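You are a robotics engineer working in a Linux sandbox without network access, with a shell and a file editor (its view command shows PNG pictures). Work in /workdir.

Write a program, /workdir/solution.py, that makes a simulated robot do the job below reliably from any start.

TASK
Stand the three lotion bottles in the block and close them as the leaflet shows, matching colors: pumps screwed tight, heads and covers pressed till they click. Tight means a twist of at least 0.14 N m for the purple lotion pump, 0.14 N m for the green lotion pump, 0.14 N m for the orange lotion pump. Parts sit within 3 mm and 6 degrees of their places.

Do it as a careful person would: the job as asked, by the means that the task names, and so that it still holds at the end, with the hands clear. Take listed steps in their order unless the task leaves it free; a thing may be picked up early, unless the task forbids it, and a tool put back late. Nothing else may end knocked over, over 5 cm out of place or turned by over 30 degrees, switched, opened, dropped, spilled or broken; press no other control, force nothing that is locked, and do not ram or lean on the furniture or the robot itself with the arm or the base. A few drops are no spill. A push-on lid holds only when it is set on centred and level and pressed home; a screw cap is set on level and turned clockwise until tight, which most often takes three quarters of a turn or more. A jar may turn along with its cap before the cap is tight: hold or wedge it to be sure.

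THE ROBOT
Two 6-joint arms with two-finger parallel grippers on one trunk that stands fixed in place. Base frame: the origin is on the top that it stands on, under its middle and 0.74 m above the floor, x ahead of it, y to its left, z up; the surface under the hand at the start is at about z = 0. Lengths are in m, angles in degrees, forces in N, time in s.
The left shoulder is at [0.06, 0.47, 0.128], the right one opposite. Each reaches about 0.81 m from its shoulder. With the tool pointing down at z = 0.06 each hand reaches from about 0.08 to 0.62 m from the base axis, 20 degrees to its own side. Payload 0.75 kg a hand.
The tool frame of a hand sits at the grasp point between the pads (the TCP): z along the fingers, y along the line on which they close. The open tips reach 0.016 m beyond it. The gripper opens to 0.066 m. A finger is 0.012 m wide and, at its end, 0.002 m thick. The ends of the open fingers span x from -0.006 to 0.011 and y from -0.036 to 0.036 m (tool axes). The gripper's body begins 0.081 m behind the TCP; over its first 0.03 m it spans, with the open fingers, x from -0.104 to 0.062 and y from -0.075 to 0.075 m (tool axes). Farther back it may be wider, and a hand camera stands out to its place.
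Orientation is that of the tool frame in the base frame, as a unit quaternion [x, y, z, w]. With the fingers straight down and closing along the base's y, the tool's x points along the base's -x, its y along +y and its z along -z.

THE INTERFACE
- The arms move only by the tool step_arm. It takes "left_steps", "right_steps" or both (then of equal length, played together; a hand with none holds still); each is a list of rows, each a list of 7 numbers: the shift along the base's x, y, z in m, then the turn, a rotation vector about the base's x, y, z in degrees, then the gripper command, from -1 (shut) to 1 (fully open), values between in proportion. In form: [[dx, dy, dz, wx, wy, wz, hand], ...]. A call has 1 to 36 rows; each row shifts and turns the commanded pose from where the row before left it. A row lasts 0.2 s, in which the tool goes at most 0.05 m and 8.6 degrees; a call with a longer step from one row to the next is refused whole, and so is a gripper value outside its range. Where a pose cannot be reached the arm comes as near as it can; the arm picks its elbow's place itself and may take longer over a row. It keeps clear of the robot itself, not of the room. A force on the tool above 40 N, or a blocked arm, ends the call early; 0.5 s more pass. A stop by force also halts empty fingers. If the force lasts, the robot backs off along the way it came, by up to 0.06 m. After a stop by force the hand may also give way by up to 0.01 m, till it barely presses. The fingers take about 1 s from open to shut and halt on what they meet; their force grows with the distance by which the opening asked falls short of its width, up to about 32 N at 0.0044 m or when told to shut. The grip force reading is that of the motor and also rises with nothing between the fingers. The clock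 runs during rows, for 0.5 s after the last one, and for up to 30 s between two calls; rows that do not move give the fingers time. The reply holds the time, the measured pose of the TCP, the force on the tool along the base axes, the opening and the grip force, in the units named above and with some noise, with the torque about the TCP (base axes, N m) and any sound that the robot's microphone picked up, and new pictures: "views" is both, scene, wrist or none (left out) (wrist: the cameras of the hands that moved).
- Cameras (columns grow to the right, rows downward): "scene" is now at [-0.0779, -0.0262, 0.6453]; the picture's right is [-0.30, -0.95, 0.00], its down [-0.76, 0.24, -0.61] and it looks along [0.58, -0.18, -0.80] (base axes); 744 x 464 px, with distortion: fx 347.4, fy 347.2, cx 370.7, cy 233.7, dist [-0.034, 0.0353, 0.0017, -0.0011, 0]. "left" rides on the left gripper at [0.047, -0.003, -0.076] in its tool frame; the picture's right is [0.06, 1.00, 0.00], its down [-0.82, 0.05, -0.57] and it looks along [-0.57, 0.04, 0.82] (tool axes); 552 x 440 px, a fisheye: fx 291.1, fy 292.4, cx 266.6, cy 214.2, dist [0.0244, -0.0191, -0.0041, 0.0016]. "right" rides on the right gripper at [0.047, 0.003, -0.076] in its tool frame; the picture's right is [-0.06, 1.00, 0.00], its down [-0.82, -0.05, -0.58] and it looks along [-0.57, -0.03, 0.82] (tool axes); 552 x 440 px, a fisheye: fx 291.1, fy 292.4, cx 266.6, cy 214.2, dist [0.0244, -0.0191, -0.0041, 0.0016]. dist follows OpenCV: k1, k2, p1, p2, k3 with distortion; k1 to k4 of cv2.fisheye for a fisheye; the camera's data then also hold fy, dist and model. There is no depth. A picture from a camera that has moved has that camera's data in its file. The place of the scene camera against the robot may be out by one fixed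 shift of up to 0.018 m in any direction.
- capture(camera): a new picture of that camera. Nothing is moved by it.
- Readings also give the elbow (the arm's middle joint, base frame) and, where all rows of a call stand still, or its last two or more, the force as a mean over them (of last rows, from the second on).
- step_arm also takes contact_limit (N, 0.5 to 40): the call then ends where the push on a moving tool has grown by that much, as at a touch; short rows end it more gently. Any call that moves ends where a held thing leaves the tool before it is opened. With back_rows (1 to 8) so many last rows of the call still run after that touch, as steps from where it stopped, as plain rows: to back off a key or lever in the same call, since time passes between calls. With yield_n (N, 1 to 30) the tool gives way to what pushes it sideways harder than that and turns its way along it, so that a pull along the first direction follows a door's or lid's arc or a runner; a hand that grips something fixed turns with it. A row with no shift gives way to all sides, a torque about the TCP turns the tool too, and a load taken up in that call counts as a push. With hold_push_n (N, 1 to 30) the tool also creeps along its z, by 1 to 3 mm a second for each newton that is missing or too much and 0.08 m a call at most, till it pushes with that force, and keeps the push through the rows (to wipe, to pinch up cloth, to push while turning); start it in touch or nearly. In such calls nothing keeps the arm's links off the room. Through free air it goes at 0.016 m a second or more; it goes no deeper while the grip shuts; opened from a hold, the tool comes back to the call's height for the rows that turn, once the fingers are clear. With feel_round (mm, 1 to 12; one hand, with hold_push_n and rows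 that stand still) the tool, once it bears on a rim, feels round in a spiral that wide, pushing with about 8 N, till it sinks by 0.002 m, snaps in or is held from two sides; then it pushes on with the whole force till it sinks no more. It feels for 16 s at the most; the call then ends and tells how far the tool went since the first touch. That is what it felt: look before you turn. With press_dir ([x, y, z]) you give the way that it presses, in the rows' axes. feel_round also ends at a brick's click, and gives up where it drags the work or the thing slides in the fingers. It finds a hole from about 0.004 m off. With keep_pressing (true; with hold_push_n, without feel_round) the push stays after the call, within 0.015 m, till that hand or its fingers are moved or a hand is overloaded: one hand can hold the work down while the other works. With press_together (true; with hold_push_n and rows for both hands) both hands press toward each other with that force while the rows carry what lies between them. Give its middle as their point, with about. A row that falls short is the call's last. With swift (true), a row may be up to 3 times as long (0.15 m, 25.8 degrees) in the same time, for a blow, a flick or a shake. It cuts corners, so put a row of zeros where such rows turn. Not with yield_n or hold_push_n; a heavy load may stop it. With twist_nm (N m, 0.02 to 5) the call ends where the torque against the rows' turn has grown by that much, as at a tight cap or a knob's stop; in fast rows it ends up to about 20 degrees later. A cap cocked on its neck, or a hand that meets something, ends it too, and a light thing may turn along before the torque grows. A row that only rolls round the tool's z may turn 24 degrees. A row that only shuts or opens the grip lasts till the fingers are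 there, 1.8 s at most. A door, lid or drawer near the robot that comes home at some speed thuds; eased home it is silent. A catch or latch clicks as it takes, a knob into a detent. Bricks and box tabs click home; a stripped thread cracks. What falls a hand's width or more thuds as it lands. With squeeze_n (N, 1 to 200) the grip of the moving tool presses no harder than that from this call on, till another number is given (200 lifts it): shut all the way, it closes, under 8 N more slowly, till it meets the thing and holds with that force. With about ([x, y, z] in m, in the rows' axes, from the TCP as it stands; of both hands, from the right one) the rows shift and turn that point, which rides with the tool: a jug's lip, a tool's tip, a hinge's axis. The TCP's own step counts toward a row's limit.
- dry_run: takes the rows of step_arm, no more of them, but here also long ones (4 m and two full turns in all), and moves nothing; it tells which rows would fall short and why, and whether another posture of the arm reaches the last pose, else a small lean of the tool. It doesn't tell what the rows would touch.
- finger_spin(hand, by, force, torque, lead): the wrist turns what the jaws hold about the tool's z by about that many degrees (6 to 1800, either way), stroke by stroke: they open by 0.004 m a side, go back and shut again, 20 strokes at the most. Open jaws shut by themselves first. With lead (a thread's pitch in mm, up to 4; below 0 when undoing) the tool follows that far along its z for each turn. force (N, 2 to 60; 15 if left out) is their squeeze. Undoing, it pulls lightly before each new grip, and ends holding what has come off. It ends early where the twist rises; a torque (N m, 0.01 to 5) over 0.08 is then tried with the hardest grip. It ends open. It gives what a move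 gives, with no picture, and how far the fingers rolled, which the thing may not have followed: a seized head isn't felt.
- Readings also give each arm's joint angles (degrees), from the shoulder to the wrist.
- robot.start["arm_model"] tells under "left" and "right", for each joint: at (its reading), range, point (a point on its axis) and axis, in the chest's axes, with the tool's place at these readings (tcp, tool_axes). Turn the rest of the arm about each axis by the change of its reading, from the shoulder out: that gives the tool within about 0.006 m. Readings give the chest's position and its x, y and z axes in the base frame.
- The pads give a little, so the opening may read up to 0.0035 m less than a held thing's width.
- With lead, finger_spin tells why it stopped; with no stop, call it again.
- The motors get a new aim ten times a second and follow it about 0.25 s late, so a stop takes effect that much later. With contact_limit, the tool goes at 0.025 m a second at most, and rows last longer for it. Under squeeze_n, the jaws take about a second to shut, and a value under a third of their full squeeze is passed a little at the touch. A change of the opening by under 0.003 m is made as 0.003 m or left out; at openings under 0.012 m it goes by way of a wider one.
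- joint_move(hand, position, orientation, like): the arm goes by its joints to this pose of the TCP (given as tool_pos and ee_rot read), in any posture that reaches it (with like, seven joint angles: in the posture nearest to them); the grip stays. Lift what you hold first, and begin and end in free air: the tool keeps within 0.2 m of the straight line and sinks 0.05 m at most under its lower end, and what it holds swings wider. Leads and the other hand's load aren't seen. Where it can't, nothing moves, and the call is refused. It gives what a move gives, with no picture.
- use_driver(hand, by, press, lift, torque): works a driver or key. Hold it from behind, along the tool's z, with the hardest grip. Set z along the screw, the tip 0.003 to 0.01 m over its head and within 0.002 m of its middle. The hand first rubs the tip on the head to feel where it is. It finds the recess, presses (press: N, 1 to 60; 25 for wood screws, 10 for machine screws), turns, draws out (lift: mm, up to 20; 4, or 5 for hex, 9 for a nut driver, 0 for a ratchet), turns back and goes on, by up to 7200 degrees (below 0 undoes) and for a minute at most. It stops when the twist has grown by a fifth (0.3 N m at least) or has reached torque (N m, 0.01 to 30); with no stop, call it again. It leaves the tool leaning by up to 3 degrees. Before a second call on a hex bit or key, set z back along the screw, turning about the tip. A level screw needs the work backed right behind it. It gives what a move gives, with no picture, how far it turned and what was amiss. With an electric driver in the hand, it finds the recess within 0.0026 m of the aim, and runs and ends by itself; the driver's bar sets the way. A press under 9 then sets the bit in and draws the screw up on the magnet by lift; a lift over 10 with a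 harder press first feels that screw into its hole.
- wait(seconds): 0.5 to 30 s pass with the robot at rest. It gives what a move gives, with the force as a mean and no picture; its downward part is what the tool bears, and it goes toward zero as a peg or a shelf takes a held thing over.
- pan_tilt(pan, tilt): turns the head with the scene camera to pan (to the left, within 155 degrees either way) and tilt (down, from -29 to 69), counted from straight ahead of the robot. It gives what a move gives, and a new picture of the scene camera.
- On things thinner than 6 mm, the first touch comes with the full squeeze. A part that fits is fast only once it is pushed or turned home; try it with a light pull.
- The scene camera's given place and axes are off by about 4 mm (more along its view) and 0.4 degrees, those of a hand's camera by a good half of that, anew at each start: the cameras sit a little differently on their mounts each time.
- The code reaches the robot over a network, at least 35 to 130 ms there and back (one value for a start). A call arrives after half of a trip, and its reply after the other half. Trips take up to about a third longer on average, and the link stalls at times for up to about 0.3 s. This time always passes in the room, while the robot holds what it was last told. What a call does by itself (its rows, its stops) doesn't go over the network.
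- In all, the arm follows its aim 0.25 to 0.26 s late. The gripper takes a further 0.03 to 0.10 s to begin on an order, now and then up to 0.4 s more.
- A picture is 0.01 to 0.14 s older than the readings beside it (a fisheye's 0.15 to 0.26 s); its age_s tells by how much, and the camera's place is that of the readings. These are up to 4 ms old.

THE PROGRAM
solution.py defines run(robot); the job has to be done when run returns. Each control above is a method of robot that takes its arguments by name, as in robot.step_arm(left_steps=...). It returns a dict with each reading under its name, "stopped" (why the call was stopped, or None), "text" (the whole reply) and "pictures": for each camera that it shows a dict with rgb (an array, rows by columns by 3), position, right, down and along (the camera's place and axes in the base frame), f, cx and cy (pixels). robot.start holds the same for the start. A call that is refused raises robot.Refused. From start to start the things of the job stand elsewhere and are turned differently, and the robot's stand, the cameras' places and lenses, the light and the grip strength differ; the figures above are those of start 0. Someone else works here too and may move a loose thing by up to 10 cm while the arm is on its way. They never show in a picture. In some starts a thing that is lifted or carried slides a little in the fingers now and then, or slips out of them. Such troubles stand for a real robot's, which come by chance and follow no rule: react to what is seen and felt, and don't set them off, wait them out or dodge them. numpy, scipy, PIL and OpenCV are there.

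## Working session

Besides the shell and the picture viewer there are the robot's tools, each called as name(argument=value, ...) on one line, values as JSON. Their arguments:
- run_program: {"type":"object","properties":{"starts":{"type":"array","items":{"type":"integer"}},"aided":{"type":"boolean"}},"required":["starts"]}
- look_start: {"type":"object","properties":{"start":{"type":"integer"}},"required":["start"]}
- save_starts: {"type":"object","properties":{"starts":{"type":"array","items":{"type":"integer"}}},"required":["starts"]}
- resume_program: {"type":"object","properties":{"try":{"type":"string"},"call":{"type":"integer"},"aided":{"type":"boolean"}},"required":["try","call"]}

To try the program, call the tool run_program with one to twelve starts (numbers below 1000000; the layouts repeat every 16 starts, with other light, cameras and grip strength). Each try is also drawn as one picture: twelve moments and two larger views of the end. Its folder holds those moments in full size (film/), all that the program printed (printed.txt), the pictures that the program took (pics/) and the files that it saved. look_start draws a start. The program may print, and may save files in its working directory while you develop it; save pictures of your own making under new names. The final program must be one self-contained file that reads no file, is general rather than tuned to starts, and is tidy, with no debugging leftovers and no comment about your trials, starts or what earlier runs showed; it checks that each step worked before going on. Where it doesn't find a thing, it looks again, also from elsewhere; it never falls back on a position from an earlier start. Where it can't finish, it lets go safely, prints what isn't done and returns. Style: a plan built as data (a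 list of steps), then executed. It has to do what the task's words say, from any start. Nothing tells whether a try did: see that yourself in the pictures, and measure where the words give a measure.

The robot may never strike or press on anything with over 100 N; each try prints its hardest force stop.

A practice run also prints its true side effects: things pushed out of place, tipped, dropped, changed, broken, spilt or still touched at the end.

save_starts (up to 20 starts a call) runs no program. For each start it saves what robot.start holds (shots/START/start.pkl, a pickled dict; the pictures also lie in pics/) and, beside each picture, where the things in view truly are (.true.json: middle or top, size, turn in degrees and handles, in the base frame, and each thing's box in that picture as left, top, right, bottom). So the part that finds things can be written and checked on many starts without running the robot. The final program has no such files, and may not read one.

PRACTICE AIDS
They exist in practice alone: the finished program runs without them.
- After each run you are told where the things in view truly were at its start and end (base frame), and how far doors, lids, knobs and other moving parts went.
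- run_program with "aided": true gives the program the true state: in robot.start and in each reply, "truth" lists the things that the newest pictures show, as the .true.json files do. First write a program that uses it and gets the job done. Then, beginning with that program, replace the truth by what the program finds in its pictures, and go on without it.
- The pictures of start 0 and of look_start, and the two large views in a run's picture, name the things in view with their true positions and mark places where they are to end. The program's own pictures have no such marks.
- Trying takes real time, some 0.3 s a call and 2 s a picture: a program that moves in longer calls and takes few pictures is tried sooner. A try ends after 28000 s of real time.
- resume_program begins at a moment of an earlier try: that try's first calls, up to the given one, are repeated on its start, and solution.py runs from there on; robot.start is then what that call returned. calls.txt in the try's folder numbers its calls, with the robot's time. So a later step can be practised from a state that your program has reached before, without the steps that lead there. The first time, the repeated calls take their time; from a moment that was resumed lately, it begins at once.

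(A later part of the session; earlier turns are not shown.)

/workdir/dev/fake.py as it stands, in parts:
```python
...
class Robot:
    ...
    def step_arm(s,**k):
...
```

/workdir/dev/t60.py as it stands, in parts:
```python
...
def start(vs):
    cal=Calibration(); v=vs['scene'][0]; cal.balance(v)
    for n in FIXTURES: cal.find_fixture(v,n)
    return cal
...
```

View /workdir/tmp/m1.png

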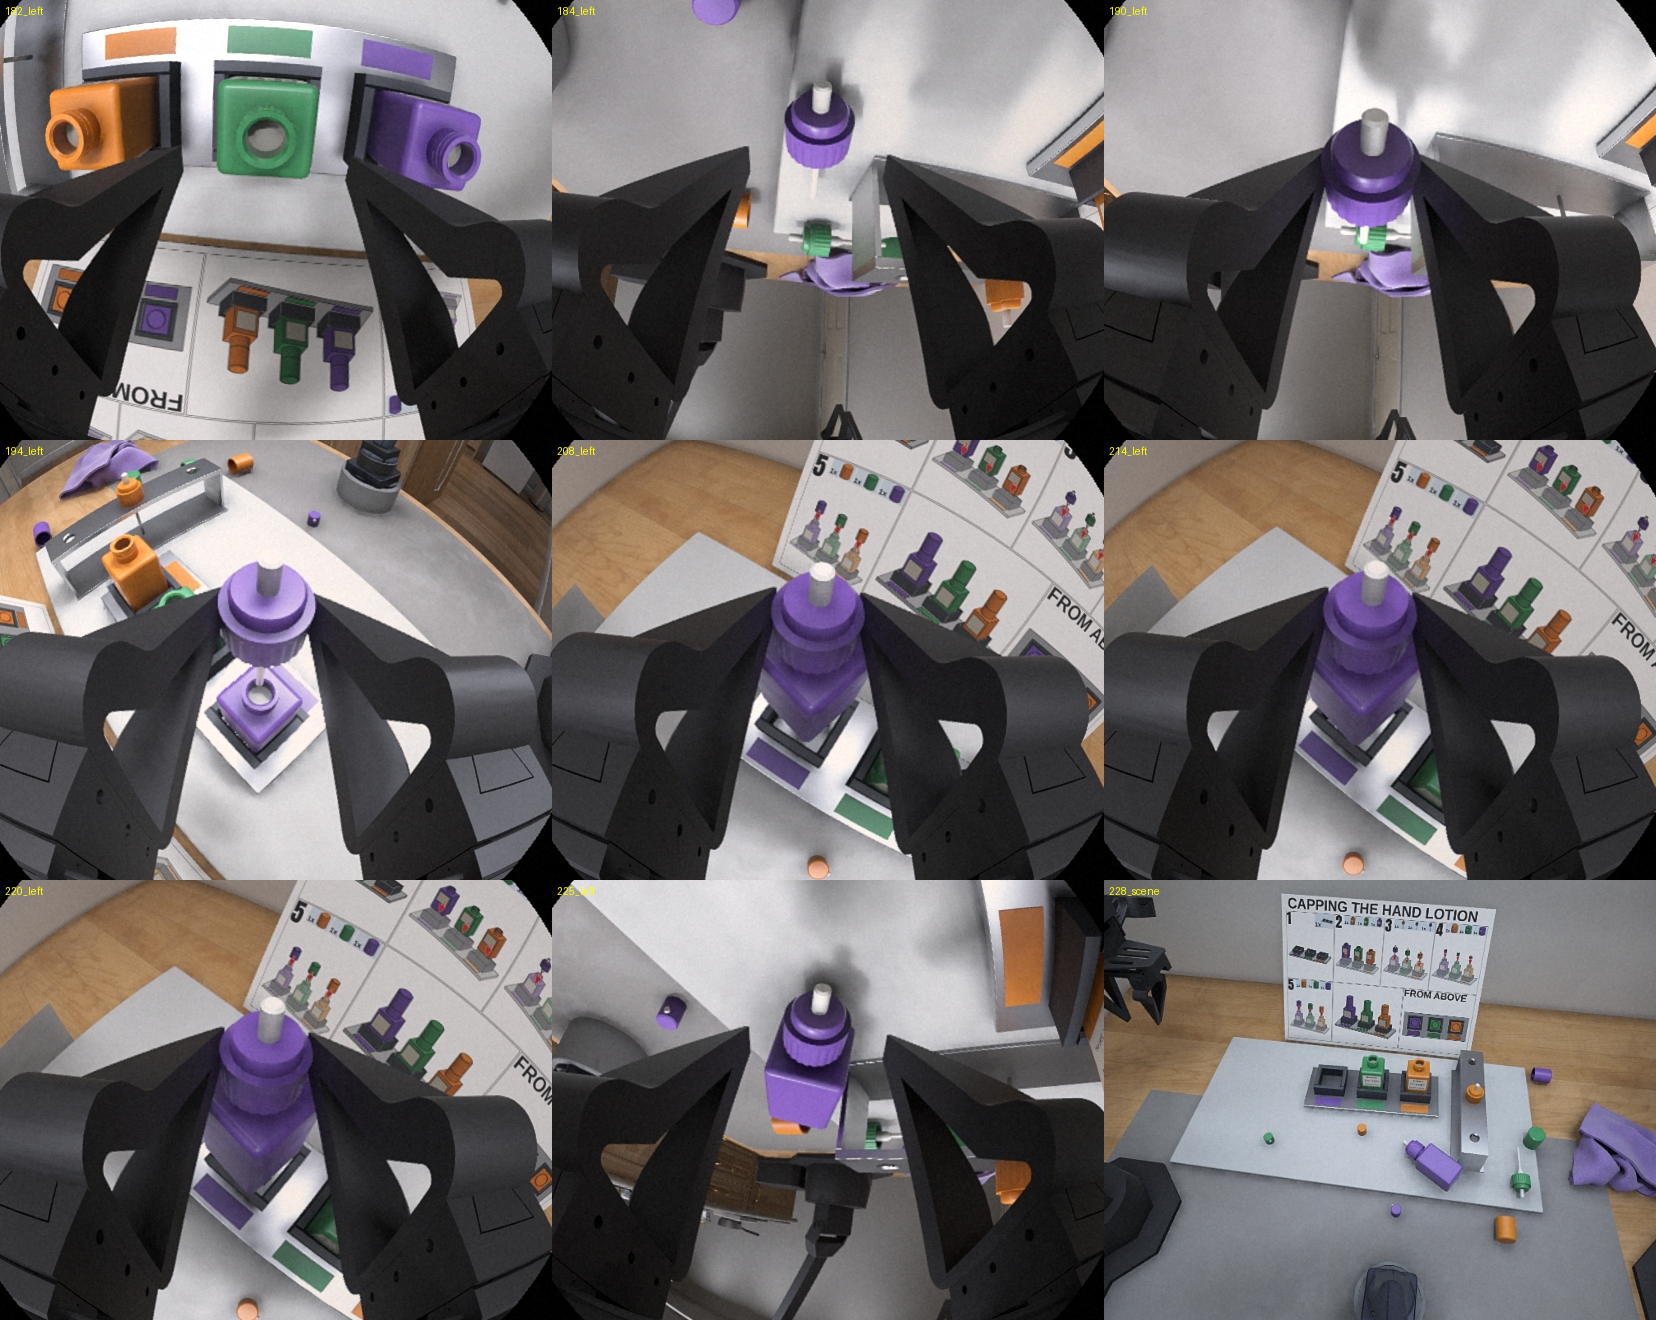

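```bash
cd /workdir && grep -n pan_tilt runs/034_start155/calls.txt; sed -n 160,212p runs/034_start155/calls.txt | tr '\n' ';'; echo; cat src/e_arm.py; for n in 190 194 208 214 220; do cat runs/034_start155/pics/${n}_left.json | cut -c1-170; echo; done
```

```text
4:4 9.1 s pan_tilt
192:192 604.7 s pan_tilt
443:443 1254.6 s pan_tilt
731:731 1942.5 s pan_tilt
160 521.9 s step_arm;161 523.8 s step_arm;162 527.1 s step_arm;163 528.5 s step_arm;164 529.9 s step_arm;165 531.2 s step_arm;166 532.6 s step_arm;167 534.3 s step_arm;168 539.2 s step_arm;169 540.3 s step_arm;170 544.1 s step_arm;171 550.5 s step_arm;172 556.4 s step_arm;173 557.5 s step_arm;174 559.4 s step_arm;175 562.2 s step_arm;176 563.6 s step_arm;177 566.7 s step_arm;178 568.5 s step_arm;179 569.4 s step_arm;180 571.4 s step_arm;181 574.4 s step_arm;182 575.7 s step_arm;183 578.9 s step_arm;184 579.9 s step_arm;185 586.5 s step_arm;186 590.1 s step_arm;187 591.6 s step_arm;188 594.0 s step_arm;189 594.9 s step_arm;190 597.4 s step_arm;191 603.6 s step_arm;192 604.7 s pan_tilt;193 606.2 s step_arm;194 609.5 s step_arm;195 610.5 s step_arm;196 614.2 s step_arm;197 615.1 s step_arm;198 617.8 s step_arm;199 618.8 s step_arm;200 621.7 s step_arm;201 622.7 s step_arm;202 629.6 s step_arm;203 630.5 s step_arm;204 636.0 s step_arm;205 637.0 s step_arm;206 644.9 s step_arm;207 645.9 s step_arm;208 649.6 s step_arm;209 650.5 s step_arm;210 653.4 s step_arm;211 654.4 s step_arm;212 662.1 s step_arm;


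# ---------------------------------------------------------------- driving an arm

FULL_OPENING = 0.066
CAMERA, SIGHT = np.array([0.047, 0, -0.0757]), unit(np.array([-0.57, 0, 0.82]))  # in tool axes
SLACK = DEG * np.array([0.4, 1.3, 0.65, 1.5, 1.7, 1.5])  # by how much each joint trails its command, per N m
STIFFNESS = 2500  # N / m, of the hand against what it presses on


class Trouble(Exception):
    """A step did not go as planned; the robot looks again and plans anew."""

    def __init__(self, text, *blocked):
        super().__init__(text)
        self.blocked = blocked  # pairs of a hand and a pose that it could not get to


SETBACKS = (Trouble, ValueError, IndexError)  # the latter two arise where a fit or search has nothing to go by


class Link:
    """Calls the robot and keeps its newest readings."""

    def __init__(self, robot):
        self.robot, self.state, self.snaps = robot, dict(robot.start), 0

    def call(self, name, **arguments):
        try:
            reply = getattr(self.robot, name)(**arguments)
        except self.robot.Refused as refusal:
            raise Trouble(f"{name} was refused: {refusal}") from None
        self.state = {key: value for key, value in self.state.items() if "mean" not in key} | reply
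        self.snaps += "snap" in str(reply.get("heard"))
        return reply


def sag(hand, q):
    """By how much each soft joint's command has to lead it to bear the arm's weight."""
    _, axes, T = chain(hand, q)
    upper, fore = np.sin(q[1] + CRANK), np.sin(q[1] + q[2])
    wrist = axes @ np.cross(Z, T[:3, 2]) * [0, 0, 0, -0.7, -0.5, 0]
    return DEG * (wrist + [0, -0.24 - 1.55 * upper - 0.24 * fore, -0.2 + 0.1 * upper - 0.2 * fore, 0, 0, 0])


def friction(hand, q):
    """By how much more a moving joint trails its command; at the shoulder that grows with the load."""
    return SLACK * [0.08, 0.41 + 0.305 * abs(sag(hand, q)[1]) / DEG, 0.55, 0.03, 0.115, 0.02]


class Arm:
    """One arm, moved in true (calibrated) coordinates. Its commands lead the joints by sag and friction."""

    def __init__(self, link, hand, calibration):
        self.link, self.hand, self.calibration = link, hand, calibration
        self.opening, self.load, self.camera_shifts = FULL_OPENING, 0.0, []

    def reading(self, name):
        return np.array(self.link.state[f"{self.hand}_{name}"], float)

    @property
    def q(self):
        coarse = self.reading("joint angles")[[0, 1, 3, 4, 5, 6]] * DEG
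        T = pose(self.reading("tool_pos"), Rotation.from_quat(self.reading("ee_rot")).as_matrix())
        fine = inverse_near(self.hand, T, coarse)
        return fine if np.abs(fine - coarse).max() < 2 * DEG else coarse

    @property
    def pose(self):
        return self.calibration.tool(self.hand, self.q)

    @property
    def width(self):
        return float(self.reading("gripper_width"))

    def joints(self, T):
        return self.calibration.joints(self.hand, T)

    def eased(self, T):
        """T, leaning outward as far as it takes to keep the elbow well bent."""
        axis = np.cross(unit((T[:3, 3] - SHOULDER[self.hand]) * [1, 1, 0]), Z)
        leaning = [nudged(T, np.r_[axis * lean * DEG, 0 * Z]) for lean in range(0, 11, 2)]
        return next((L for L in leaning if self.joints(L)[2] > 44 * DEG), leaning[-1])

    def load_torques(self, q):
        return -self.load * jacobian(self.hand, q)[5]

    def strain(self):
        """The joints' torques that the arm's own weight and its load do not explain."""
        if f"{self.hand}_mean force" not in self.link.state:
            self.play(may_stop=True)
        q = self.q
        points, axes, _ = chain(self.hand, q)
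        torques = np.cross(axes, points[3] - points) @ self.reading("mean force") + axes @ self.reading("torque")
        return torques - self.load_torques(q) - [0, 0.135 - 0.094 * sag(self.hand, q)[1] / DEG, 0.06, 0, 0, 0]

    def lead(self):
        """The share of each joint's friction by which the command now leads it."""
        limit = 1.2 + 0.4 * self.load
        return np.clip(-SLACK * self.strain() / friction(self.hand, self.q), -limit, limit)

    def contact(self):
        """The force on the tool that friction does not explain."""
        excess = self.strain() + self.lead() * friction(self.hand, self.q) / SLACK
        return np.linalg.lstsq(jacobian(self.hand, self.q)[3:].T, excess, rcond=None)[0]

    def play(self, twists=(), still=3, may_stop=False, **options):
        """Moves the command by the twists, then rests. Returns the last reply."""
        grip, rows = float(np.clip(2 * self.opening / FULL_OPENING - 1, -1, 1)), []
        for step in twists:
            n = int(max(norm(step[3:]) / 0.049, norm(step[:3]) / (8.4 * DEG))) + 1
            rows += [[*step[3:] / n, *step[:3] / n / DEG, grip]] * n
        rows += [[0, 0, 0, 0, 0, 0, grip]] * still
        for batch in np.array_split(rows, (len(rows) + 35) // 36):
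            reply = self.link.call("step_arm", **{f"{self.hand}_steps": batch.tolist()}, **options)
            if reply["stopped"] and not may_stop:
                raise Trouble(f"the {self.hand} arm was stopped: {reply['stopped']}")
            if reply["stopped"]:
                break
        return reply

    def commands(self, targets):
        """The twists that take the command through pairs of joint angles and leads."""
        poses = [forward(self.hand, q + sag(self.hand, q) - SLACK * self.load_torques(q) + by * friction(self.hand, q))
                 for q, by in [(self.q, self.lead()), *targets]]
        return list(map(twist_between, poses, poses[1:]))

    def leading(self, path):
        """Pairs each posture of a path with the leads that get the joints there."""
        lead = self.lead()
        for q, step in zip(path, np.diff(path, axis=0, prepend=[self.q])):
            lead = np.where(np.abs(step) > 0.02 * DEG, np.sign(step), lead)
            yield q, lead

    def joint_path(self, poses):
        path = self.joints(np.array(poses))
        if not np.isfinite(path).all() or np.abs(np.diff(path, axis=0, prepend=[self.q])).max() > 45 * DEG:
            raise Trouble("a pose is out of reach")
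        return path

    def follow(self, path, **options):
        """Runs through a list of joint angles."""
        return self.play(self.commands(self.leading(path)), **options)

    def move(self, T, pace=0.008, **options):
        """Goes straight to T, by `pace` in each row."""
        start = self.pose
        step = twist_between(start, T)
        n = int(max(norm(step[3:]), norm(step[:3]) / 8) / pace) + 1
        return self.follow(self.joint_path([nudged(start, step * k / n) for k in range(1, n + 1)]), **options)

    def settle(self, T, across, along, rounds=8):
        """Corrects the command until the tool rests at T, sparing the sticky shoulder; gives way to what it touches."""
        limits = np.r_[[1.2 * DEG] * 3, across, across, along]
        for _ in range(rounds):
            lead, force, q, miss = self.lead(), self.contact(), self.q, twist_between(self.pose, T) / limits
            if norm(force) > 4:
                self.play([np.r_[0 * Z, force / STIFFNESS]])
                break
            if max(norm(miss[:3]), norm(miss[3:5]), abs(miss[5])) < 1:
                break
            for used in (np.arange(6) != 1, np.ones(6)):
                J = jacobian(self.hand, q) / limits[:, None] * used
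                step = np.linalg.solve(J.T @ J + 0.05 / DEG ** 2 * np.eye(6), J.T @ miss)
                if norm(miss - J @ step) < 0.7:
                    break
            off = np.abs(J * step).max(0) > 0.3
            self.play(self.commands([(q + 0.9 * off * step, np.where(off, np.sign(step), 0.7 * lead))]))
        miss = twist_between(self.pose, T)
        if norm(miss[3:5]) > 0.005 or abs(miss[5]) > along + 0.004:
            raise Trouble(f"the {self.hand} hand could not be brought into place", (self.hand, T))

    def take_picture(self):
        """A view from the hand's camera, its place freed of the steady shift between camera and tool readings."""
        view = View(self.hand, self.play(still=2, views="wrist")["pictures"][self.hand], self.q)
        self.camera_shifts.append(view.eye - carry(forward(self.hand, view.q), CAMERA + 0.0028 * SIDE[self.hand] * Y))
        view.read = shifted(view.read, -np.mean(self.camera_shifts, 0))
        view.T = self.calibration.camera(view)
        view.mask_fingers(self.pose, self.width)
        return view

    def set_jaws(self, opening, **options):
        self.opening = opening
        return self.play(**options)

    def push(self, force, rows=10, **options):
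        """Creeps straight down until it presses with the force, then takes the load off again."""
        self.play(still=rows, may_stop=True, hold_push_n=force, press_dir=[0, 0, -1], **options)
        self.play(may_stop=True)
        load = self.link.state.get(f"{self.hand}_mean force", 0 * Z)[2]
        if load > 5:
            self.play([np.r_[0 * Z, (load - 3) / STIFFNESS * Z]])
{"position": [0.1704, 0.0355, 0.1101], "right": [0.971, 0.2282, -0.072], "down": [0.1629, -0.4106, 0.8972], "along": [0.1751, -0.8828, -0.4359], "f": 291.1, "cx": 266.6, 

{"position": [0.4155, 0.1977, 0.2688], "right": [-0.7574, 0.6426, 0.1165], "down": [0.5461, 0.721, -0.4265], "along": [-0.358, -0.2593, -0.897], "f": 291.1, "cx": 266.6, 

{"position": [0.3333, 0.1463, 0.2622], "right": [0.6142, -0.7827, 0.1002], "down": [-0.6899, -0.5942, -0.4135], "along": [0.3832, 0.1849, -0.905], "f": 291.1, "cx": 266.6

{"position": [0.3354, 0.1374, 0.2684], "right": [0.7031, -0.7062, 0.0835], "down": [-0.6191, -0.6658, -0.4165], "along": [0.3497, 0.2411, -0.9053], "f": 291.1, "cx": 266.

{"position": [0.3359, 0.138, 0.2622], "right": [0.7125, -0.6963, 0.0862], "down": [-0.6046, -0.6717, -0.4282], "along": [0.3561, 0.253, -0.8996], "f": 291.1, "cx": 266.6,
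```

```bash
cd /workdir && cat src/d_parts.py; cat dev/notes.py dev/tail.py; cat dev/dbg.sh
```

```text
# ---------------------------------------------------------------- the parts

@dataclass
class Shape:
    """A kind of part. Its z points up when it is assembled; a bottle's label looks along -x."""
    coloured: list
    pale: list
    grips: list  # height on the axis, reach of the finger tips beyond it, width; the first serves to assemble
    squeeze: float = 200
    weight: float = 0.0

    def __post_init__(self):
        self.solids = self.coloured + self.pale
        self.half, self.round = self.coloured[0].half, self.coloured[0].round
        self.edges = np.vstack([np.insert(solid_edges(s), 13, i, 1) for i, s in enumerate(self.solids)])
        self.balls = self.edges[::3, [0, 1, 2, 12]]
        self.radius = norm(self.balls).max()
        self.bottom = (self.edges[:, 2] - self.edges[:, 12]).min()
        self.top = (self.edges[:, 2] + self.edges[:, 12]).max()


def solid_edges(solid):
    """Samples of the lines that can outline a solid: point, tangent, both faces' normals, rounding."""
    r, _, h = solid.half
    sides, low, high = (24, 0.0005, min(0.001, r / 4)) if solid.round else (4, 0.004, 0.004)
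    rows, count = [], max(2, round(h / 0.002))
    heights = (h - high) * ((2 * np.arange(count) + 1) / count - 1)
    for k in range(sides):
        out, along = rot(Z * 2 * np.pi * k / sides).T[:2]
        beside = rot(Z * 2 * np.pi / sides) @ out
        corner = (r - low) * (unit(out + beside) if solid.round else out + beside)
        rows += [[*corner + z * Z, *Z, *out, *beside, low] for z in heights]
        for end, bevel in ((-1, low), (1, high)) if r > 0.005 or k % 2 == 0 else ():
            rows += [[*(r - bevel) * (out + s * along) + end * (h - bevel) * Z, *along, *out, *end * Z, bevel]
                     for s in ([0] if solid.round else np.linspace(-0.9, 0.9, 9))]
    rows = np.array(rows)
    return np.c_[carry(solid.T, rows[:, :3]), rows[:, 3:]]


SHAPES = {
    "bottle": Shape([box((0, 0, 0), (0.021, 0.021, 0.035)), cylinder(0.0113, 0.035, 0.0502)], [],
                    [(0.011, 0.010, 0.042)], squeeze=22, weight=1.25),
    "pump": Shape([cylinder(0.015, -0.00925, 0.0096), cylinder(0.0118, 0.0096, 0.01525)],
                  [cylinder(0.0034, 0.01525, 0.02775), cylinder(0.0048, -0.0255, -0.00925),
                   cylinder(0.0018, -0.06725, -0.0255)],
                  [(0.0, 0.006, 0.030), (0.0245, 0.006, 0.007), (-0.021, 0.007, 0.010), (-0.04, 0.007, 0.004),
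                   (-0.058, 0.007, 0.004)]),
    "head": Shape([cylinder(0.0085, -0.0085, 0.0085)], [], [(0.0005, 0.0043, 0.017)]),
    "cover": Shape([cylinder(0.015, -0.017, 0.017)], [], [(0.002, 0.008, 0.030)]),
}
FLIP = pose(turn=rot(X * np.pi))


@dataclass(eq=False)
class Part:
    colour: str
    kind: str
    T: np.ndarray = None
    quality: float = 0.0
    gap: float = np.inf  # how far it has yet to go down on its seat
    failures: int = 0
    blocked: tuple = ()  # hands and poses that have failed with it
    done: bool = False

    def __str__(self):
        return f"{self.colour} {self.kind}"

    @property
    def shape(self):
        return SHAPES[self.kind]

    @property
    def middle(self):
        return self.T[:3, 3]

    @property
    def upright(self):
        return self.T[2, 2] > np.cos(15 * DEG)

    @property
    def solids(self):
        if self.T is None:
            return []
        coloured = [s.placed(self.T, self.colour) for s in self.shape.coloured]
        return coloured + [s.placed(self.T) for s in self.shape.pale]


def outline(part, T, view, solids):
    """The part's visible edge samples: point, tangent, outward, paleness, whether its colour is on both sides."""
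    shape, eye, edges = part.shape, carry(inv(T), view.eye), part.shape.edges
    sight = unit(eye - edges[:, :3])
    first, second = (sight * edges[:, 6:9]).sum(1), (sight * edges[:, 9:12]).sum(1)
    pale, sharp = edges[:, 13] >= len(shape.coloured), (edges[:, 6:9] * edges[:, 9:12]).sum(1) < 0.5
    within = sharp & (np.minimum(first, second) > 0.2) & ~pale
    chosen = within | ((first > 0) != (second > 0))
    edges, within, pale, sight = edges[chosen], within[chosen], pale[chosen], sight[chosen]
    between, across = unit(edges[:, 6:9] + edges[:, 9:12]), unit(np.cross(edges[:, 3:6], sight))
    outward = np.where(within[:, None], between, across * np.sign((across * between).sum(1, keepdims=True)))
    points, seen = edges[:, :3] + edges[:, 12:13] * outward, np.ones(len(edges), bool)
    for i, solid in enumerate(shape.solids if len(shape.solids) > 1 else []):
        seen &= ~solid.hides(eye, points) | (edges[:, 13] == i)
        if i < len(shape.coloured):
            within |= solid.hides(eye, points + 0.001 * outward - 0.1 * sight) & (edges[:, 13] != i)
    rows = place_edges(np.c_[points, edges[:, 3:6], outward, pale, within, edges[:, 11:]][seen], T)
    rows = rows[view.sees(rows[:, :3] + 0.0015 * unit(view.eye - rows[:, :3]), solids)]
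    beyond = rows[:, :3] + 0.001 * rows[:, 6:9]
    for solid in (s for s in solids if s.colour == part.colour):
        rows[solid.hides(view.eye, 2 * beyond - view.eye), 10] = 1
    return rows


def measure(part, T, view, solids, reach):
    """Searches for the part's edges: Jacobian by its twist, offsets (m), strength, resolution, edges."""
    edges = outline(part, T, view, solids)
    if len(edges) < 6:
        return None
    uv, normals = image_normals(view, edges)
    scale, pale, within = view.pixels_per_metre(T[:3, 3]), edges[:, 9:10] > 0, edges[:, 10:11] > 0

    def weigh(line, change, size):
        inner, outer = (view.tint_at(part.colour, line + k * normals[:, None]) for k in (-1.7, 1.7))
        border = np.maximum(inner - outer, 0) + 0.5 * np.minimum(inner, 0.3) * (outer < 0.5)
        rim = np.maximum(np.where(change.sum(2) < 0, 0.5, 0.2), within * (outer - inner))
        trust = np.where(pale, rim, np.where(within, 0.4 * ramp(np.maximum(inner, outer), 0, 0.3), border))
        return trust * np.minimum(size / 12, 1) * (1 + size / 100) * view.at(view.usable, line)

    offsets, strength = edge_offsets(view, uv, normals, max(2, round(reach * scale)), weigh)
    g = view.gradient(edges[:, :3], normals)
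    size = norm(g)
    g = g / size[:, None]
    return np.c_[np.cross(edges[:, :3] - T[:3, 3], g), g], offsets / size, np.minimum(strength, 1), size, edges


def spread(turn, shift, axes=np.eye(3)):
    """The information matrix of a twist with these deviations (degrees, m) along the given axes."""
    sigma = np.r_[np.broadcast_to(turn, 3) * DEG, np.broadcast_to(shift, 3)]
    both = np.kron(np.eye(2), axes)
    return both @ np.diag(sigma ** -2) @ both.T


def fit(part, T, views, solids, prior, reaches=(0.005, 0.004, 0.003, 0.002, 0.0015, 0.001)):
    """Fits the part's outline to the views, from T. Returns the pose and how well it fits, 0 to 1."""
    start, quality = T, 0.0
    alike = [s for s in solids if s.colour == part.colour and s.distance(T[:3, 3]) < 0.12]
    others = [s for s in solids if s.colour != part.colour]
    hiding = [alike + in_the_way(others, view.eye, T[:3, 3], part.shape.radius + reaches[0]) for view in views]
    for reach in reaches:
        found = [m for view, screens in zip(views, hiding) if (m := measure(part, T, view, screens, reach))]
        if not found:
            return T, 0.0
        J, offsets, strength, scale, edges = (np.concatenate(column) for column in zip(*found))
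        width, step, gone = 0.4 * reach + 0.5 / scale, np.zeros(6), twist_between(start, T)
        for _ in range(4):
            miss = offsets - J @ step
            w = strength / (1 + (miss / width) ** 2) ** 2 / (2 * width) ** 2
            step += np.linalg.solve(J.T @ (J * w[:, None]) + prior, J.T @ (w * miss) - prior @ (gone + step))
        T = nudged(T, step)
        met = np.exp(-0.5 * ((offsets - J @ step) / (0.0003 + 0.2 * reach + 0.4 / scale)) ** 2) * strength
        worth = np.array([1, 0.4, 0.8])[edges[:, 9:11].sum(1).astype(int)] * np.minimum(scale, 1500)
        quality = float(met @ np.minimum(scale, 1500) / (worth.sum() + 4000))
    return T, quality


def best_views(point, views, solids, count):
    """The sharpest views that show the neighbourhood of a point."""
    cloud = point + 0.011 * np.vstack([np.eye(3), -np.eye(3)[:2]])
    worth = [v.sees(cloud, in_the_way(solids, v.eye, point, 0.011)).mean() * v.pixels_per_metre(point) for v in views]
    return [views[i] for i in np.argsort(worth)[::-1][:count] if worth[i] > 100]


def face_colours(T, points, normal, view, solids):
    """The colours at points on a face of a part and this view's worth, which is 0 if it sees them badly."""
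    points = carry(T, points)
    facing = unit(view.eye - points.mean(0)) @ T[:3, :3] @ normal
    if facing < 0.25 or not view.sees(points, in_the_way(solids, view.eye, T[:3, 3], 0.04)).all():
        return None, 0.0
    return sample(view.image, view.project(points)), facing ** 2 * view.pixels_per_metre(T[:3, 3]) / 1000


def label_sign(part, T, view, solids):
    """Above 0 if the face along -x of T shows the white label over its coloured foot; and the view's worth."""
    points = [[-0.021, y, z] for z in (0.003, 0.009, 0.015, -0.014, -0.018, -0.022) for y in (-0.009, 0, 0.009)]
    colours, worth = face_colours(T, points, -X, view, solids)
    if not worth:
        return 0.0, 0.0
    label, foot = (np.median(c / c.mean(1, keepdims=True), 0) / view.white - 1 for c in np.split(colours + 1, 2))
    return 4 * (0.55 - label @ foot / (foot @ foot + 1e-6)), worth


def bore_sign(part, T, view, solids):
    """Above 0 if the end along -z of T is a hollow, unevenly dark, and not a flat face; and the view's worth."""
    points = [rot(Z * k * np.pi / 6) @ [r, 0, -1] * part.shape.half for r in (0.2, 0.45, 0.7) for k in range(12)]
    colours, worth = face_colours(T, points, -Z, view, solids)
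    if not worth:
        return 0.0, 0.0
    dark, bright = np.percentile(colours.max(1), [10, 85]) + 2
    body = np.percentile(sample(view.image, view.project(carry(T, 0.7 * part.shape.balls[:, :3]))).max(1), 70) + 2
    return 4 * np.log(bright / dark / 1.3) + 2 * np.log(0.35 * body / dark), worth


def neck_sign(part, T, view, solids):
    """Above 0 if the bottle's colour shows, clear of its body, where T has the neck; and the view's worth."""
    points = carry(T, [rot(Z * k * np.pi / 4) @ [0.007, 0, 0.045] for k in range(8)])
    clear = view.sees(points, solids) & ~part.shape.solids[0].placed(T).hides(view.eye, 2 * points - view.eye)
    if not clear.any():
        return 0.0, 0.0
    tint = view.tint_at(part.colour, view.project(points[clear])).mean()
    return 4 * (tint - 0.25), clear.mean() * view.pixels_per_metre(T[:3, 3]) / 1000


def orient(part, views, solids):
    """Turns the part's frame to its neck and label, or to its open end. Returns how clear the last choice was."""
    ends, faces = [np.eye(4), FLIP], [pose(turn=rot(Z * k * np.pi / 2)) for k in range(4)]
    choices = {"bottle": [(ends, neck_sign), (faces, label_sign)], "pump": []}.get(part.kind, [(ends, bore_sign)])
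    clarity = 1.0
    for turns, sign in choices:
        found = np.array([[sign(part, part.T @ turn, view, solids) for view in views] for turn in turns])
        signs, worths = found.transpose(2, 0, 1)
        scores = (np.clip(signs, -1, 1) * worths).sum(1) / (worths.sum(1) + 0.15)
        part.T, clarity = part.T @ turns[scores.argmax()], float(np.diff(np.sort(scores))[-1])
    return clarity


VOXEL = 0.005
VOXELS = np.stack(np.meshgrid(np.arange(-0.02, 0.64, VOXEL), np.arange(-0.5, 0.5, VOXEL),
                              np.arange(0.003, 0.15, VOXEL), indexing="ij"), -1).astype(np.float32)


def colour_votes(views, solids):
    """Per colour and voxel: the share of the views that show that colour there."""
    points = VOXELS.reshape(-1, 3)
    hits = np.zeros(len(points), np.float32)
    for view in views:
        strong = (np.max(list(view.tint.values()), 0) > 100) & view.usable
        for i in range(0, len(points), 50000):
            hits[i:i + 50000] += view.at(strong, view.project(points[i:i + 50000]))
    index = np.nonzero(hits >= 2)[0]
    for solid in solids:
        index = index[solid.distance(points[index]) > 0.002]
    tints, weights = np.zeros((2, len(COLOURS), len(index)))
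    for view in views:
        uv = view.project(points[index])
        weight = view.sees(points[index], solids) * np.minimum(view.pixels_per_metre(points[index]) / 1000, 1)
        tint = np.array([view.tint_at(colour, uv) for colour in COLOURS])
        tints += weight * tint
        weights += weight * (1 - 0.8 * (tint.max(0) - tint))
    votes = np.zeros((len(COLOURS), len(points)), np.float32)
    votes[:, index] = ramp(tints / (weights + 0.35), 0.35, 0.75)
    return dict(zip(COLOURS, votes.reshape(-1, *VOXELS.shape[:3])))


def blobs(votes, size, count):
    """The middles of the clearest lumps of about this size in the votes."""
    inner, outer = (ndimage.gaussian_filter(votes, k * size / VOXEL, mode="constant") for k in (0.27, 0.6))
    score = inner - outer
    peaks = np.argwhere((score == ndimage.maximum_filter(score, 5)) & (score > 0.05))
    return [VOXELS[tuple(p)].astype(float) for p in sorted(peaks, key=lambda p: -score[tuple(p)])[:count]]


def support_height(point, solids):
    """The height of the first surface below a point."""
    line = np.linspace(point, point * [1, 1, 0], 200)
    inside = np.min([s.distance(line) for s in solids], 0) < 0
    return line[inside.argmax(), 2] if inside.any() else 0.0


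def resting_poses(part, middle, floor):
    """The ways in which the part may stand or lie near a point, to start a fit from."""
    turns = {"bottle": 8, "pump": 16}.get(part.kind, 4)
    options = [rot(Z * yaw * DEG) for yaw in ((0, 30, 60) if part.kind == "bottle" else (0,))]
    options += [rot(Z * k * np.pi / max(turns / 2, 4)) @ rot(Y * np.pi / 2) for k in range(turns)]
    if part.kind == "pump":
        options += [rot(Z * k * np.pi / 4) @ rot(Y * slope * DEG) for k in range(8) for slope in (78, 123)]
    for R in options:
        height = np.abs(R[2]) @ part.shape.half if abs(R[2, 2]) > 0.9 else part.shape.half[0]
        yield pose(np.r_[middle[:2] - 0.003 * R[:2, 2] * (len(part.shape.solids) > 1), floor + height], R)


def tumbled_poses(part, middle):
    """The part around a point, leaning every way."""
    for slope, count in ((22, 5), (45, 9), (68, 12), (112, 12), (135, 9), (158, 5), (180, 1)):
        for k, roll in itertools.product(range(count), (0,) if part.shape.round else (0, 30, 60)):
            yield pose(middle, rot(Z * 2 * np.pi * k / count) @ rot(Y * slope * DEG) @ rot(Z * roll * DEG))


def fit_near(part, middle, views, solids, tumbled=False):
    """The best pose of the part around a point, and its quality."""
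    views = best_views(middle, views, solids, 6)
    if tumbled:
        starts, prior = tumbled_poses(part, middle), spread(8, 0.008)
    else:
        starts = resting_poses(part, middle, support_height(middle, solids))
        prior = spread((1, 1, 6), (0.01, 0.01, 0.0006))
    fits = [fit(part, T, views[:4], solids, prior, (0.007, 0.005, 0.003)) for T in starts]
    fits = [fit(part, T, views, solids, spread(10, 0.01), (0.003, 0.002, 0.0015, 0.001))
            for T, _ in sorted(fits, key=lambda f: -f[1])[:4]]
    T, quality = max(fits, key=lambda f: f[1])
    return T, quality * (1 if rests(part, T, solids) else 0.75) * (0.9 if tumbled else 1)


def rests(part, T, solids):
    """Whether the part at T lies on something, neither floating nor sunk in."""
    balls = part.shape.balls
    points = carry(T, balls[:, :3])
    gaps = np.min([s.distance(points) for s in solids], 0) - balls[:, 3]
    lowered = np.min([s.distance(points - 0.003 * Z) for s in solids], 0) - balls[:, 3]
    return ((lowered < 0.001) & (lowered < gaps - 0.002)).any() and np.percentile(gaps, 3) > -0.003


def fit_again(part, T, views, solids):
    """Fits the part near a known pose. A bottle's neck is left out where a pump may be on it."""
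    if part.kind == "bottle" and T[2, 2] > 0.9:
        solids = [*solids, cylinder(0.015, 0.0355, 0.06).placed(T, part.colour)]
    return fit(part, T, best_views(T[:3, 3], views, solids, 6), solids, spread(8, 0.005))


def candidates(part, seat, middles, views, solids):
    """Poses of the part with their qualities: on its seat, around the middles, askew on its seat, tumbled."""

    def from_seat(rise, turn):
        T, quality = fit_again(part, seat @ pose(rise * Z, rot(turn * 9 * DEG)), views, solids)
        return T, quality * (quality > 0.5)

    yield from_seat(0, 0 * Z)
    yield from (fit_near(part, middle, views, solids) for middle in middles[:6])
    yield from itertools.starmap(from_seat, itertools.product((0.005, 0.014, 0.024), (0 * Z, X, -X, Y, -Y)))
    yield from (fit_near(part, middle, views, solids) for middle in middles[6:] if part.quality < 0.55)
    yield from (fit_near(part, middle, views, solids, True) for middle in middles[:3] if part.quality < 0.55)


def find_parts(seats, views, solids):
    """Finds each part on its seat or anywhere on the table, the clear cases first; the others keep no pose."""
    votes, solids = colour_votes(views, solids), [TABLE, *solids]
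    sizes = {"bottle": 0.05, "cover": 0.03, "pump": 0.026, "head": 0.017}
    for part in seats:
        part.T, part.quality = None, 0.0
    for least, (kind, size) in itertools.product((0.5, 0.3), sizes.items()):
        for part in (p for p in seats if p.kind == kind and p.T is None):
            for T, quality in candidates(part, seats[part], blobs(votes[part.colour], size, 16), views, solids):
                if quality > max(part.quality, least):
                    part.T, part.quality = T, quality
                if part.quality > 0.65:
                    break
            for solid in part.solids:
                votes[part.colour][solid.distance(VOXELS) < 0.005] = 0
            solids += part.solids


def install_notes(out, count, keep=None):
    import builtins
    def f(v, k=1e3): return "[" + " ".join("%.1f" % x for x in np.asarray(v) * k) + "]"
    def tw(A, B): t = twist_between(A, B); return f(t[3:]) + f(t[:3], 1 / DEG)
    def say(*a): builtins.print(count(), *a, file=out)
    def note(self, what, part, *a):
        if what == "step" and a[0] == "locate": return
        if keep: keep(self, what, part, *a)
        t = "t%.0f" % self.link.state["time"]
        if what == "step": say(t, "=====", a[0], part)
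        elif what in ("refit", "confirm"): say(what, part, "q%.2f" % a[1], tw(part.T, a[0]))
        elif what == "found": say(what, part, "q%.2f m%.1f" % (a[1], a[2]), f(part.middle), "tilt %.0f" % (np.arccos(min(part.T[2, 2], 1)) / DEG))
        elif what == "hold": R = pose(turn=self.hold.arm.pose[:3, :3].T); say(what, part, "q%.2f" % a[1], "tool axes", tw(R @ a[2], R @ a[0]), "w%.1f" % (self.hold.arm.width * 1e3))
        else:
            r = a[3]; h = [h for h in HANDS if norm(self.arms[h].pose[:3, 3] - a[0][:3, 3]) < .03][0]
            say(t, what, part, "%.0f" % a[1], tw(a[2], a[0]), "F", r[h + "_force"], "T", r[h + "_torque"], "heard", r.get("heard"), "|", str(r["stopped"])[:150])
    Job.note = note
    _play = getattr(Arm, "_play", None) or Arm.play; Arm._play = _play
    def play(self, *a, **k):
        r = _play(self, *a, **k)
        if "hold_push_n" in k: self.last_push = r
        return r
    Arm.play = play
    def wrapm(cls, name, after):
        old = getattr(cls, "_" + name, None) or getattr(cls, name); setattr(cls, "_" + name, old)
        def g(self, *a, **k):
            n = count()
            try: r = old(self, *a, **k)
            except Trouble as e:
                say("   trouble in", name, ":", e); raise
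            except Exception as e:
                import traceback; say("   ERROR trouble in", name, ":", traceback.format_exc()); raise
            after(self, r, count() - n, *a, **k); return r
        setattr(cls, name, g)
    L = lambda T: "%.0f" % (np.sign(-T[2, 0]) * np.arccos(min(1, -T[2, 2])) / DEG)
    wrapm(Arm, "settle", lambda s, r, n, T, *a, **k: say("   settle", n, tw(T, s.pose)))
    wrapm(Arm, "move", lambda s, r, n, T, *a, **k: say("   move", tw(T, s.pose), r[s.hand + "_force"]))
    wrapm(Job, "travel", lambda s, r, n, arm, T, *a, **k: say("   travel", arm.hand, f(T[:3, 3]), tw(T, arm.pose)))
    wrapm(Job, "look", lambda s, v, n, arm: say("   look", int(v.aligned), " ".join("%s %d/%d" % (k[:2], m.sum(), len(m)) for k, m in v.met.items() if len(m)), "stray", tw(arm.pose, v.to_arm @ arm.pose)))
    wrapm(Planner, "route", lambda s, r, n, *a, **k: say("route", s.part, r[1].hand, "lean", L(r[1].tool), "w%.0f o%.0f c%.2f" % (r[1].width * 1e3, r[1].opening * 1e3, r[1].cost), "slide" * (len(r[0].way_out) > 1), "-> seat" if r[2].seat else "-> " + f(r[2].T[:3, 3]) + " up%.0f" % r[2].T[2, 2]))
    wrapm(Job, "carry_to", lambda s, r, n, site: say("release lean", L(r[0].tool), "c%.2f" % r[0].cost, "q", f(s.hold.arm.q, 1 / DEG)))
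    wrapm(Job, "execute", lambda *a, **k: None); wrapm(Job, "survey", lambda *a, **k: say("##### surveyed"))
    wrapm(Planner, "stroke", lambda s, r, n, *a: say("strokeplan", r[0], "lean", L(r[1][0]), "count", len(r[1])))


# ---- dev only
import pickle as _pickle, traceback as _tb, time as _time, sys as _sys, zlib as _zlib
_OUT = None
class _Rec:
    def __init__(s, robot):
        s.r = robot; s.Refused = robot.Refused; s.start = robot.start; s.log = [("start", {}, s.strip(robot.start))]
    def strip(s, r):
        r = dict(r); r["pictures"] = {c: {k: v for k, v in p.items() if k != "rgb"} for c, p in (r.get("pictures") or {}).items()}; return r
    def __getattr__(s, name):
        def f(**kw):
            try: r = getattr(s.r, name)(**kw)
            except s.r.Refused as e:
                s.log.append((name, kw, {"refused": str(e)})); raise
            s.log.append((name, kw, s.strip(r)))
            if len(s.log) % 100 == 0: s.save()
            return r
        return f
    def save(s): _pickle.dump(s.log, open("log.pkl", "wb"))
_run = run
def run(robot):
    global _OUT
    rec = _Rec(robot); _OUT = open("dbg.txt", "w", buffering=1)
    cases, raw = [], {}
    count = {c: len([1 for p in [robot.start] if c in p["pictures"]]) for c in ("left", "right", "scene")}
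    _init, _fit = View.__init__, fit
    def init(s, c, p, q=None):
        _init(s, c, p, q); s.key = (c, sum(c in r.get("pictures", {}) for _, _, r in rec.log) - 1); s.picture = {k: v for k, v in p.items() if k != "rgb"}
    View.__init__ = init
    S = lambda l: [(s.T, s.half, s.round, s.colour) for s in l]
    def V(v):
        raw[v.key] = dict(camera=v.camera, picture=v.picture, q=v.q, usable=_zlib.compress(np.packbits(v.usable).tobytes()), white=v.white, screens=S(v.screens)); return v.key, v.T
    def fit2(part, T, vs, solids, prior, *a):
        r = _fit(part, T, vs, solids, prior, *a); f = _sys._getframe(1).f_code.co_name
        if f in ("refit", "confirm") or f == "<genexpr>" and _sys._getframe(2).f_code.co_name == "best_fit" and len(cases) < 1500:
            cases.append(dict(call=len(rec.log) - 1, what=f, colour=part.colour, kind=part.kind, T=T, views=[V(v) for v in vs], solids=S(solids), prior=prior, result=r))
        return r
    globals()["fit"] = fit2
    states = []
    def keep(job, what, part, *a):
        if what == "step": states.append((len(rec.log) - 1, a[0], str(part), job.calibration.x.copy(), job.calibration.P.astype(np.float32), [(p.colour, p.kind, p.T, p.done) for p in job.parts.values()]))
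    install_notes(_OUT, lambda: len(rec.log) - 1, keep)
    try: _run(rec)
    except Exception: _tb.print_exc(); _tb.print_exc(file=_OUT)
    finally: rec.save(); _pickle.dump((cases, raw, states), open("cases.pkl", "wb")); print("cpu %.0f calls %d" % (_time.process_time(), len(rec.log)))
#!/bin/bash
# dbg.sh RUN FROM TO : log lines between two calls, without survey noise
awk -v a=$2 -v b=$3 '$1>=a && $1<=b' /workdir/runs/$1*/dbg.txt | cut -c1-${4:-190}
```

```bash
cd /workdir && cat > solution.py <<'EOF'
def run(robot):
    print(robot.start["text"][:1500])
    r = robot.step_arm(left_steps=[[0, 0, 0, 0, 0, 0, -1]] * 3, views="both")
    print(r["text"][:700])
    for t in r.get("truth", []):
        if "purple" in str(t)[:80] or "block" in str(t)[:80]:
            print(t)
EOF
```

```text
(no output)
```

resume_program(try="034_start155", call=168, aided=true)

```text
start 155: the program ran to its end; ended at 540 s after 1 calls; force stops 0; side effects: pump engine0 is still touched; picture: runs/035_start155/film.png
truly, at the start (base frame, m): capping block middle [0.369, 0.077, 0.027], turned -88.0 degrees; purple lotion bottle middle [0.319, 0.266, 0.053], turned 31.0 degrees; green lotion bottle middle [0.174, 0.311, 0.053], turned -132.0 degrees; orange lotion bottle middle [0.446, 0.296, 0.053], turned 147.0 degrees; purple lotion pump middle [0.183, -0.067, 0.025], turned -173.0 degrees; purple pump head middle [0.136, 0.004, 0.009], turned 135.0 degrees; purple pump cover middle [0.463, -0.27, 0.015], turned -2.0 degrees; green lotion pump middle [0.458, -0.092, 0.025], turned 173.0 degrees; green pump head middle [0.233, 0.251, 0.019], turned -50.0 degrees; green pump cover middle [0.298, -0.232, 0.028], turned 19.0 degrees; orange lotion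 pump middle [0.336, -0.11, 0.066], turned -90.0 degrees; orange pump head middle [0.276, 0.084, 0.019], turned 4.0 degrees; orange pump cover middle [0.127, -0.173, 0.016], turned -91.0 degrees; pump rack middle [0.336, -0.11, 0.043], turned -90.0 degrees; white prep board middle [0.326, 0.09, 0.005], turned -90.0 degrees; capping leaflet middle [0.593, 0.09, 0.133], turned -90.0 degrees
truly, at the end (base frame, m): capping block middle [0.369, 0.077, 0.027], turned -87.0 degrees; purple lotion bottle middle [0.373, 0.163, 0.063], turned -87.0 degrees; green lotion bottle middle [0.378, 0.078, 0.063], turned -87.0 degrees; orange lotion bottle middle [0.381, -0.008, 0.063], turned -87.0 degrees; purple lotion pump middle [0.372, 0.163, 0.086], turned 34.0 degrees; purple pump head middle [0.136, 0.004, 0.009], turned 135.0 degrees; purple pump cover middle [0.463, -0.27, 0.015], turned -2.0 degrees; green lotion pump middle [0.229, -0.201, 0.026], turned 89.0 degrees; green pump head middle [0.233, 0.251, 0.019], turned -50.0 degrees; green pump cover middle [0.298, -0.232, 0.028], turned 19.0 degrees; orange lotion pump middle [0.336, -0.11, 0.066], turned -90.0 degrees; orange pump head middle [0.276, 0.084, 0.019], turned 4.0 degrees; orange pump cover middle [0.127, -0.173, 0.016], turned -91.0 degrees; white prep board middle [0.326, 0.09, 0.005], turned -90.0 degrees; capping leaflet middle [0.593, 0.09, 0.133], turned -90.0 degrees; guest towel middle [0.296, -0.403, 0.019], its own corners [[0.24, -0.294, 0.003], [0.224, -0.432, 0.019], [0.186, -0.512, 0.007], [0.314, -0.306, 0.05]], 33% lying open
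time: 539.2
left_tool_pos: [0.38, 0.172, 0.1178]
left_ee_rot: [-0.367, 0.774, -0.187, -0.481]
left_force: [-0.1, -0.4, 1.9]
left_mean force: [2.1, 0.99, 6.31]
left_torque: [0.08, 0.01, 0.02]
left_gripper_width: 0.0289
left_gripper_force: 30.0
left_joint angles: [21.0, 31.6, 0.0, 86.5, 55.1, 94.4, 59.0]
left_elbow: [0.254, 0.3949, 0.352]
right_tool_pos: [0.301, -0.425, 0.2527]
right_ee_rot: [-0.011, 0.999, -0.028, 0.021]
right_force: [-0.1, 0.8, -0.3]
right_mean force: [0.06, 0.03, 0.0]
right_torque: [0.01, 0.0, 0.01]
right_gripper_width: 0.0479
right_gripper_force: 0.1
right_joint angles: [13.5, -22.5, 0.0, 107.9, -3.7, 92.9, 12.0]
right_elbow: [0.0018, -0.4841, 0.4279]
left joints allow a turn about the tool's z of: [230.0, -110.0]
the left tool went since the first touch: [-0.0002, 0.0011, -0.0077]
chest position: [0.0, 0.0, 0.1279]
chest axes: [[1.0, 0.0, 0.0], [0.0, 1.0, 0.0], [0.0, 0.0, 1.0]]
head pan, tilt: [4.0, 54.0]
stopped in row 10 (left hand): it sank and bears again, or is held from two sides; the commanded pose is now the measured one
time: 540.3
left_tool_pos: [0.38, 0.172, 0.1179]
left_ee_rot: [-0.367, 0.774, -0.187, -0.481]
left_force: [1.3, 0.0, 1.1]
left_mean force: [0.02, -0.14, 0.69]
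left_torque: [0.07, -0.02, 0.01]
left_gripper_width: 0.0289
left_gripper_force: 30.3
left_joint angles: [21.0, 31.6, 0.0, 86.5, 55.1, 94.4, 59.0]
left_elbow: [0.254, 0.3949, 0.352]
right_tool_pos: [0.301, -0.425, 0.2527]
right_ee_rot: [-0.011, 0.999, -0.028, 0.021]
right_force: [-0.3, -0.3, -0.2]
right_mean force: [-0.16, -0.33, 0.27]
right_torque: [0.03, -0.01, 0.02]
right_gripper_width: 0.0479
right_gripper_force: 0.0
right_joint angles: [13.5, -22.5, 0.0, 107.9, -3.7, 92.9, 12.0]
right_elbow: [0.0018, -0.4841, 0.4279]
left joints al
{'name': 'capping block', 'centre': [0.369, 0.077, 0.027], 'size': [0.264, 0.1, 0.034], 'yaw': -87.0, 'tilt': 0, 'foot_top_z': [0.01, 0.044]}
{'name': 'purple lotion bottle', 'centre': [0.373, 0.163, 0.063], 'size': [0.042, 0.042, 0.085], 'yaw': -87.0, 'tilt': 1, 'foot_top_z': [0.02, 0.106]}
{'name': 'purple lotion pump', 'centre': [0.372, 0.163, 0.086], 'size': [0.03, 0.03, 0.095], 'yaw': 34.0, 'tilt': 1, 'foot_top_z': [0.038, 0.134]}
{'name': 'purple pump head', 'centre': [0.136, 0.004, 0.009], 'size': [0.017, 0.017, 0.017], 'yaw': 135.0, 'tilt': 0, 'foot_top_z': [0.0, 0.017]}
{'name': 'purple pump cover', 'centre': [0.463, -0.27, 0.015], 'size': [0.03, 0.03, 0.034], 'yaw': -2.0, 'tilt': 89, 'foot_top_z': [-0.007, 0.037]}
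```

```bash
cd /workdir && cp tmp/final_034.py solution.py && ls runs | tail -3
```

```text
034_start157
034_start158
035_start155
```

```bash
cd /workdir && cat > solution.py <<'EOF'
def run(robot):
    print("\n".join(l for l in robot.start["text"].split("\n") if not l.startswith(("right", "chest", "head"))))
    r = robot.step_arm(left_steps=[[0, 0, 0, 0, 0, 0, -1]] * 3, views="both")
    for t in r.get("truth", []):
        if "purple lotion" in str(t)[:80]:
            print(t)
EOF
```

```text
(no output)
```

resume_program(try="034_start155", call=167, aided=true)

```text
start 155: the program ran to its end; ended at 536 s after 1 calls; force stops 0; side effects: pump engine0 is still touched; picture: runs/036_start155/film.png
truly, at the start (base frame, m): capping block middle [0.369, 0.077, 0.027], turned -88.0 degrees; purple lotion bottle middle [0.319, 0.266, 0.053], turned 31.0 degrees; green lotion bottle middle [0.174, 0.311, 0.053], turned -132.0 degrees; orange lotion bottle middle [0.446, 0.296, 0.053], turned 147.0 degrees; purple lotion pump middle [0.183, -0.067, 0.025], turned -173.0 degrees; purple pump head middle [0.136, 0.004, 0.009], turned 135.0 degrees; purple pump cover middle [0.463, -0.27, 0.015], turned -2.0 degrees; green lotion pump middle [0.458, -0.092, 0.025], turned 173.0 degrees; green pump head middle [0.233, 0.251, 0.019], turned -50.0 degrees; green pump cover middle [0.298, -0.232, 0.028], turned 19.0 degrees; orange lotion pump middle [0.336, -0.11, 0.066], turned -90.0 degrees; orange pump head middle [0.276, 0.084, 0.019], turned 4.0 degrees; orange pump cover middle [0.127, -0.173, 0.016], turned -91.0 degrees; pump rack middle [0.336, -0.11, 0.043], turned -90.0 degrees; white prep board middle [0.326, 0.09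, 0.005], turned -90.0 degrees; capping leaflet middle [0.593, 0.09, 0.133], turned -90.0 degrees
truly, at the end (base frame, m): capping block middle [0.369, 0.077, 0.027], turned -88.0 degrees; purple lotion bottle middle [0.373, 0.163, 0.063], turned -88.0 degrees; green lotion bottle middle [0.378, 0.078, 0.063], turned -88.0 degrees; orange lotion bottle middle [0.381, -0.008, 0.063], turned -88.0 degrees; purple lotion pump middle [0.372, 0.162, 0.093], turned 34.0 degrees; purple pump head middle [0.136, 0.004, 0.009], turned 135.0 degrees; purple pump cover middle [0.463, -0.27, 0.015], turned -2.0 degrees; green lotion pump middle [0.229, -0.201, 0.026], turned 89.0 degrees; green pump head middle [0.233, 0.251, 0.019], turned -50.0 degrees; green pump cover middle [0.298, -0.232, 0.028], turned 19.0 degrees; orange lotion pump middle [0.336, -0.11, 0.066], turned -90.0 degrees; orange pump head middle [0.276, 0.084, 0.019], turned 4.0 degrees; orange pump cover middle [0.127, -0.173, 0.016], turned -91.0 degrees; white prep board middle [0.326, 0.09, 0.005], turned -90.0 degrees; capping leaflet middle [0.593, 0.09, 0.133], turned -90.0 degrees; guest towel middle [0.296, -0.403, 0.019], its own corners [[0.24, -0.294, 0.003], [0.224, -0.432, 0.019], [0.186, -0.512, 0.007], [0.314, -0.306, 0.05]], 33% lying open
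time: 534.3
left_tool_pos: [0.3801, 0.171, 0.1255]
left_ee_rot: [-0.367, 0.777, -0.181, -0.478]
left_force: [1.8, 0.7, 7.3]
left_mean force: [1.73, 1.33, 6.6]
left_torque: [0.05, 0.08, -0.13]
left_gripper_width: 0.0289
left_gripper_force: 30.0
left_joint angles: [21.3, 31.0, 0.0, 85.5, 54.6, 95.1, 60.5]
left_elbow: [0.251, 0.3949, 0.355]
left joints allow a turn about the tool's z of: [230.0, -110.0]
{'name': 'purple lotion bottle', 'centre': [0.373, 0.163, 0.063], 'size': [0.042, 0.042, 0.085], 'yaw': -88.0, 'tilt': 0, 'foot_top_z': [0.02, 0.105]}
{'name': 'purple lotion pump', 'centre': [0.372, 0.162, 0.093], 'size': [0.03, 0.03, 0.095], 'yaw': 34.0, 'tilt': 2, 'foot_top_z': [0.045, 0.141]}
```

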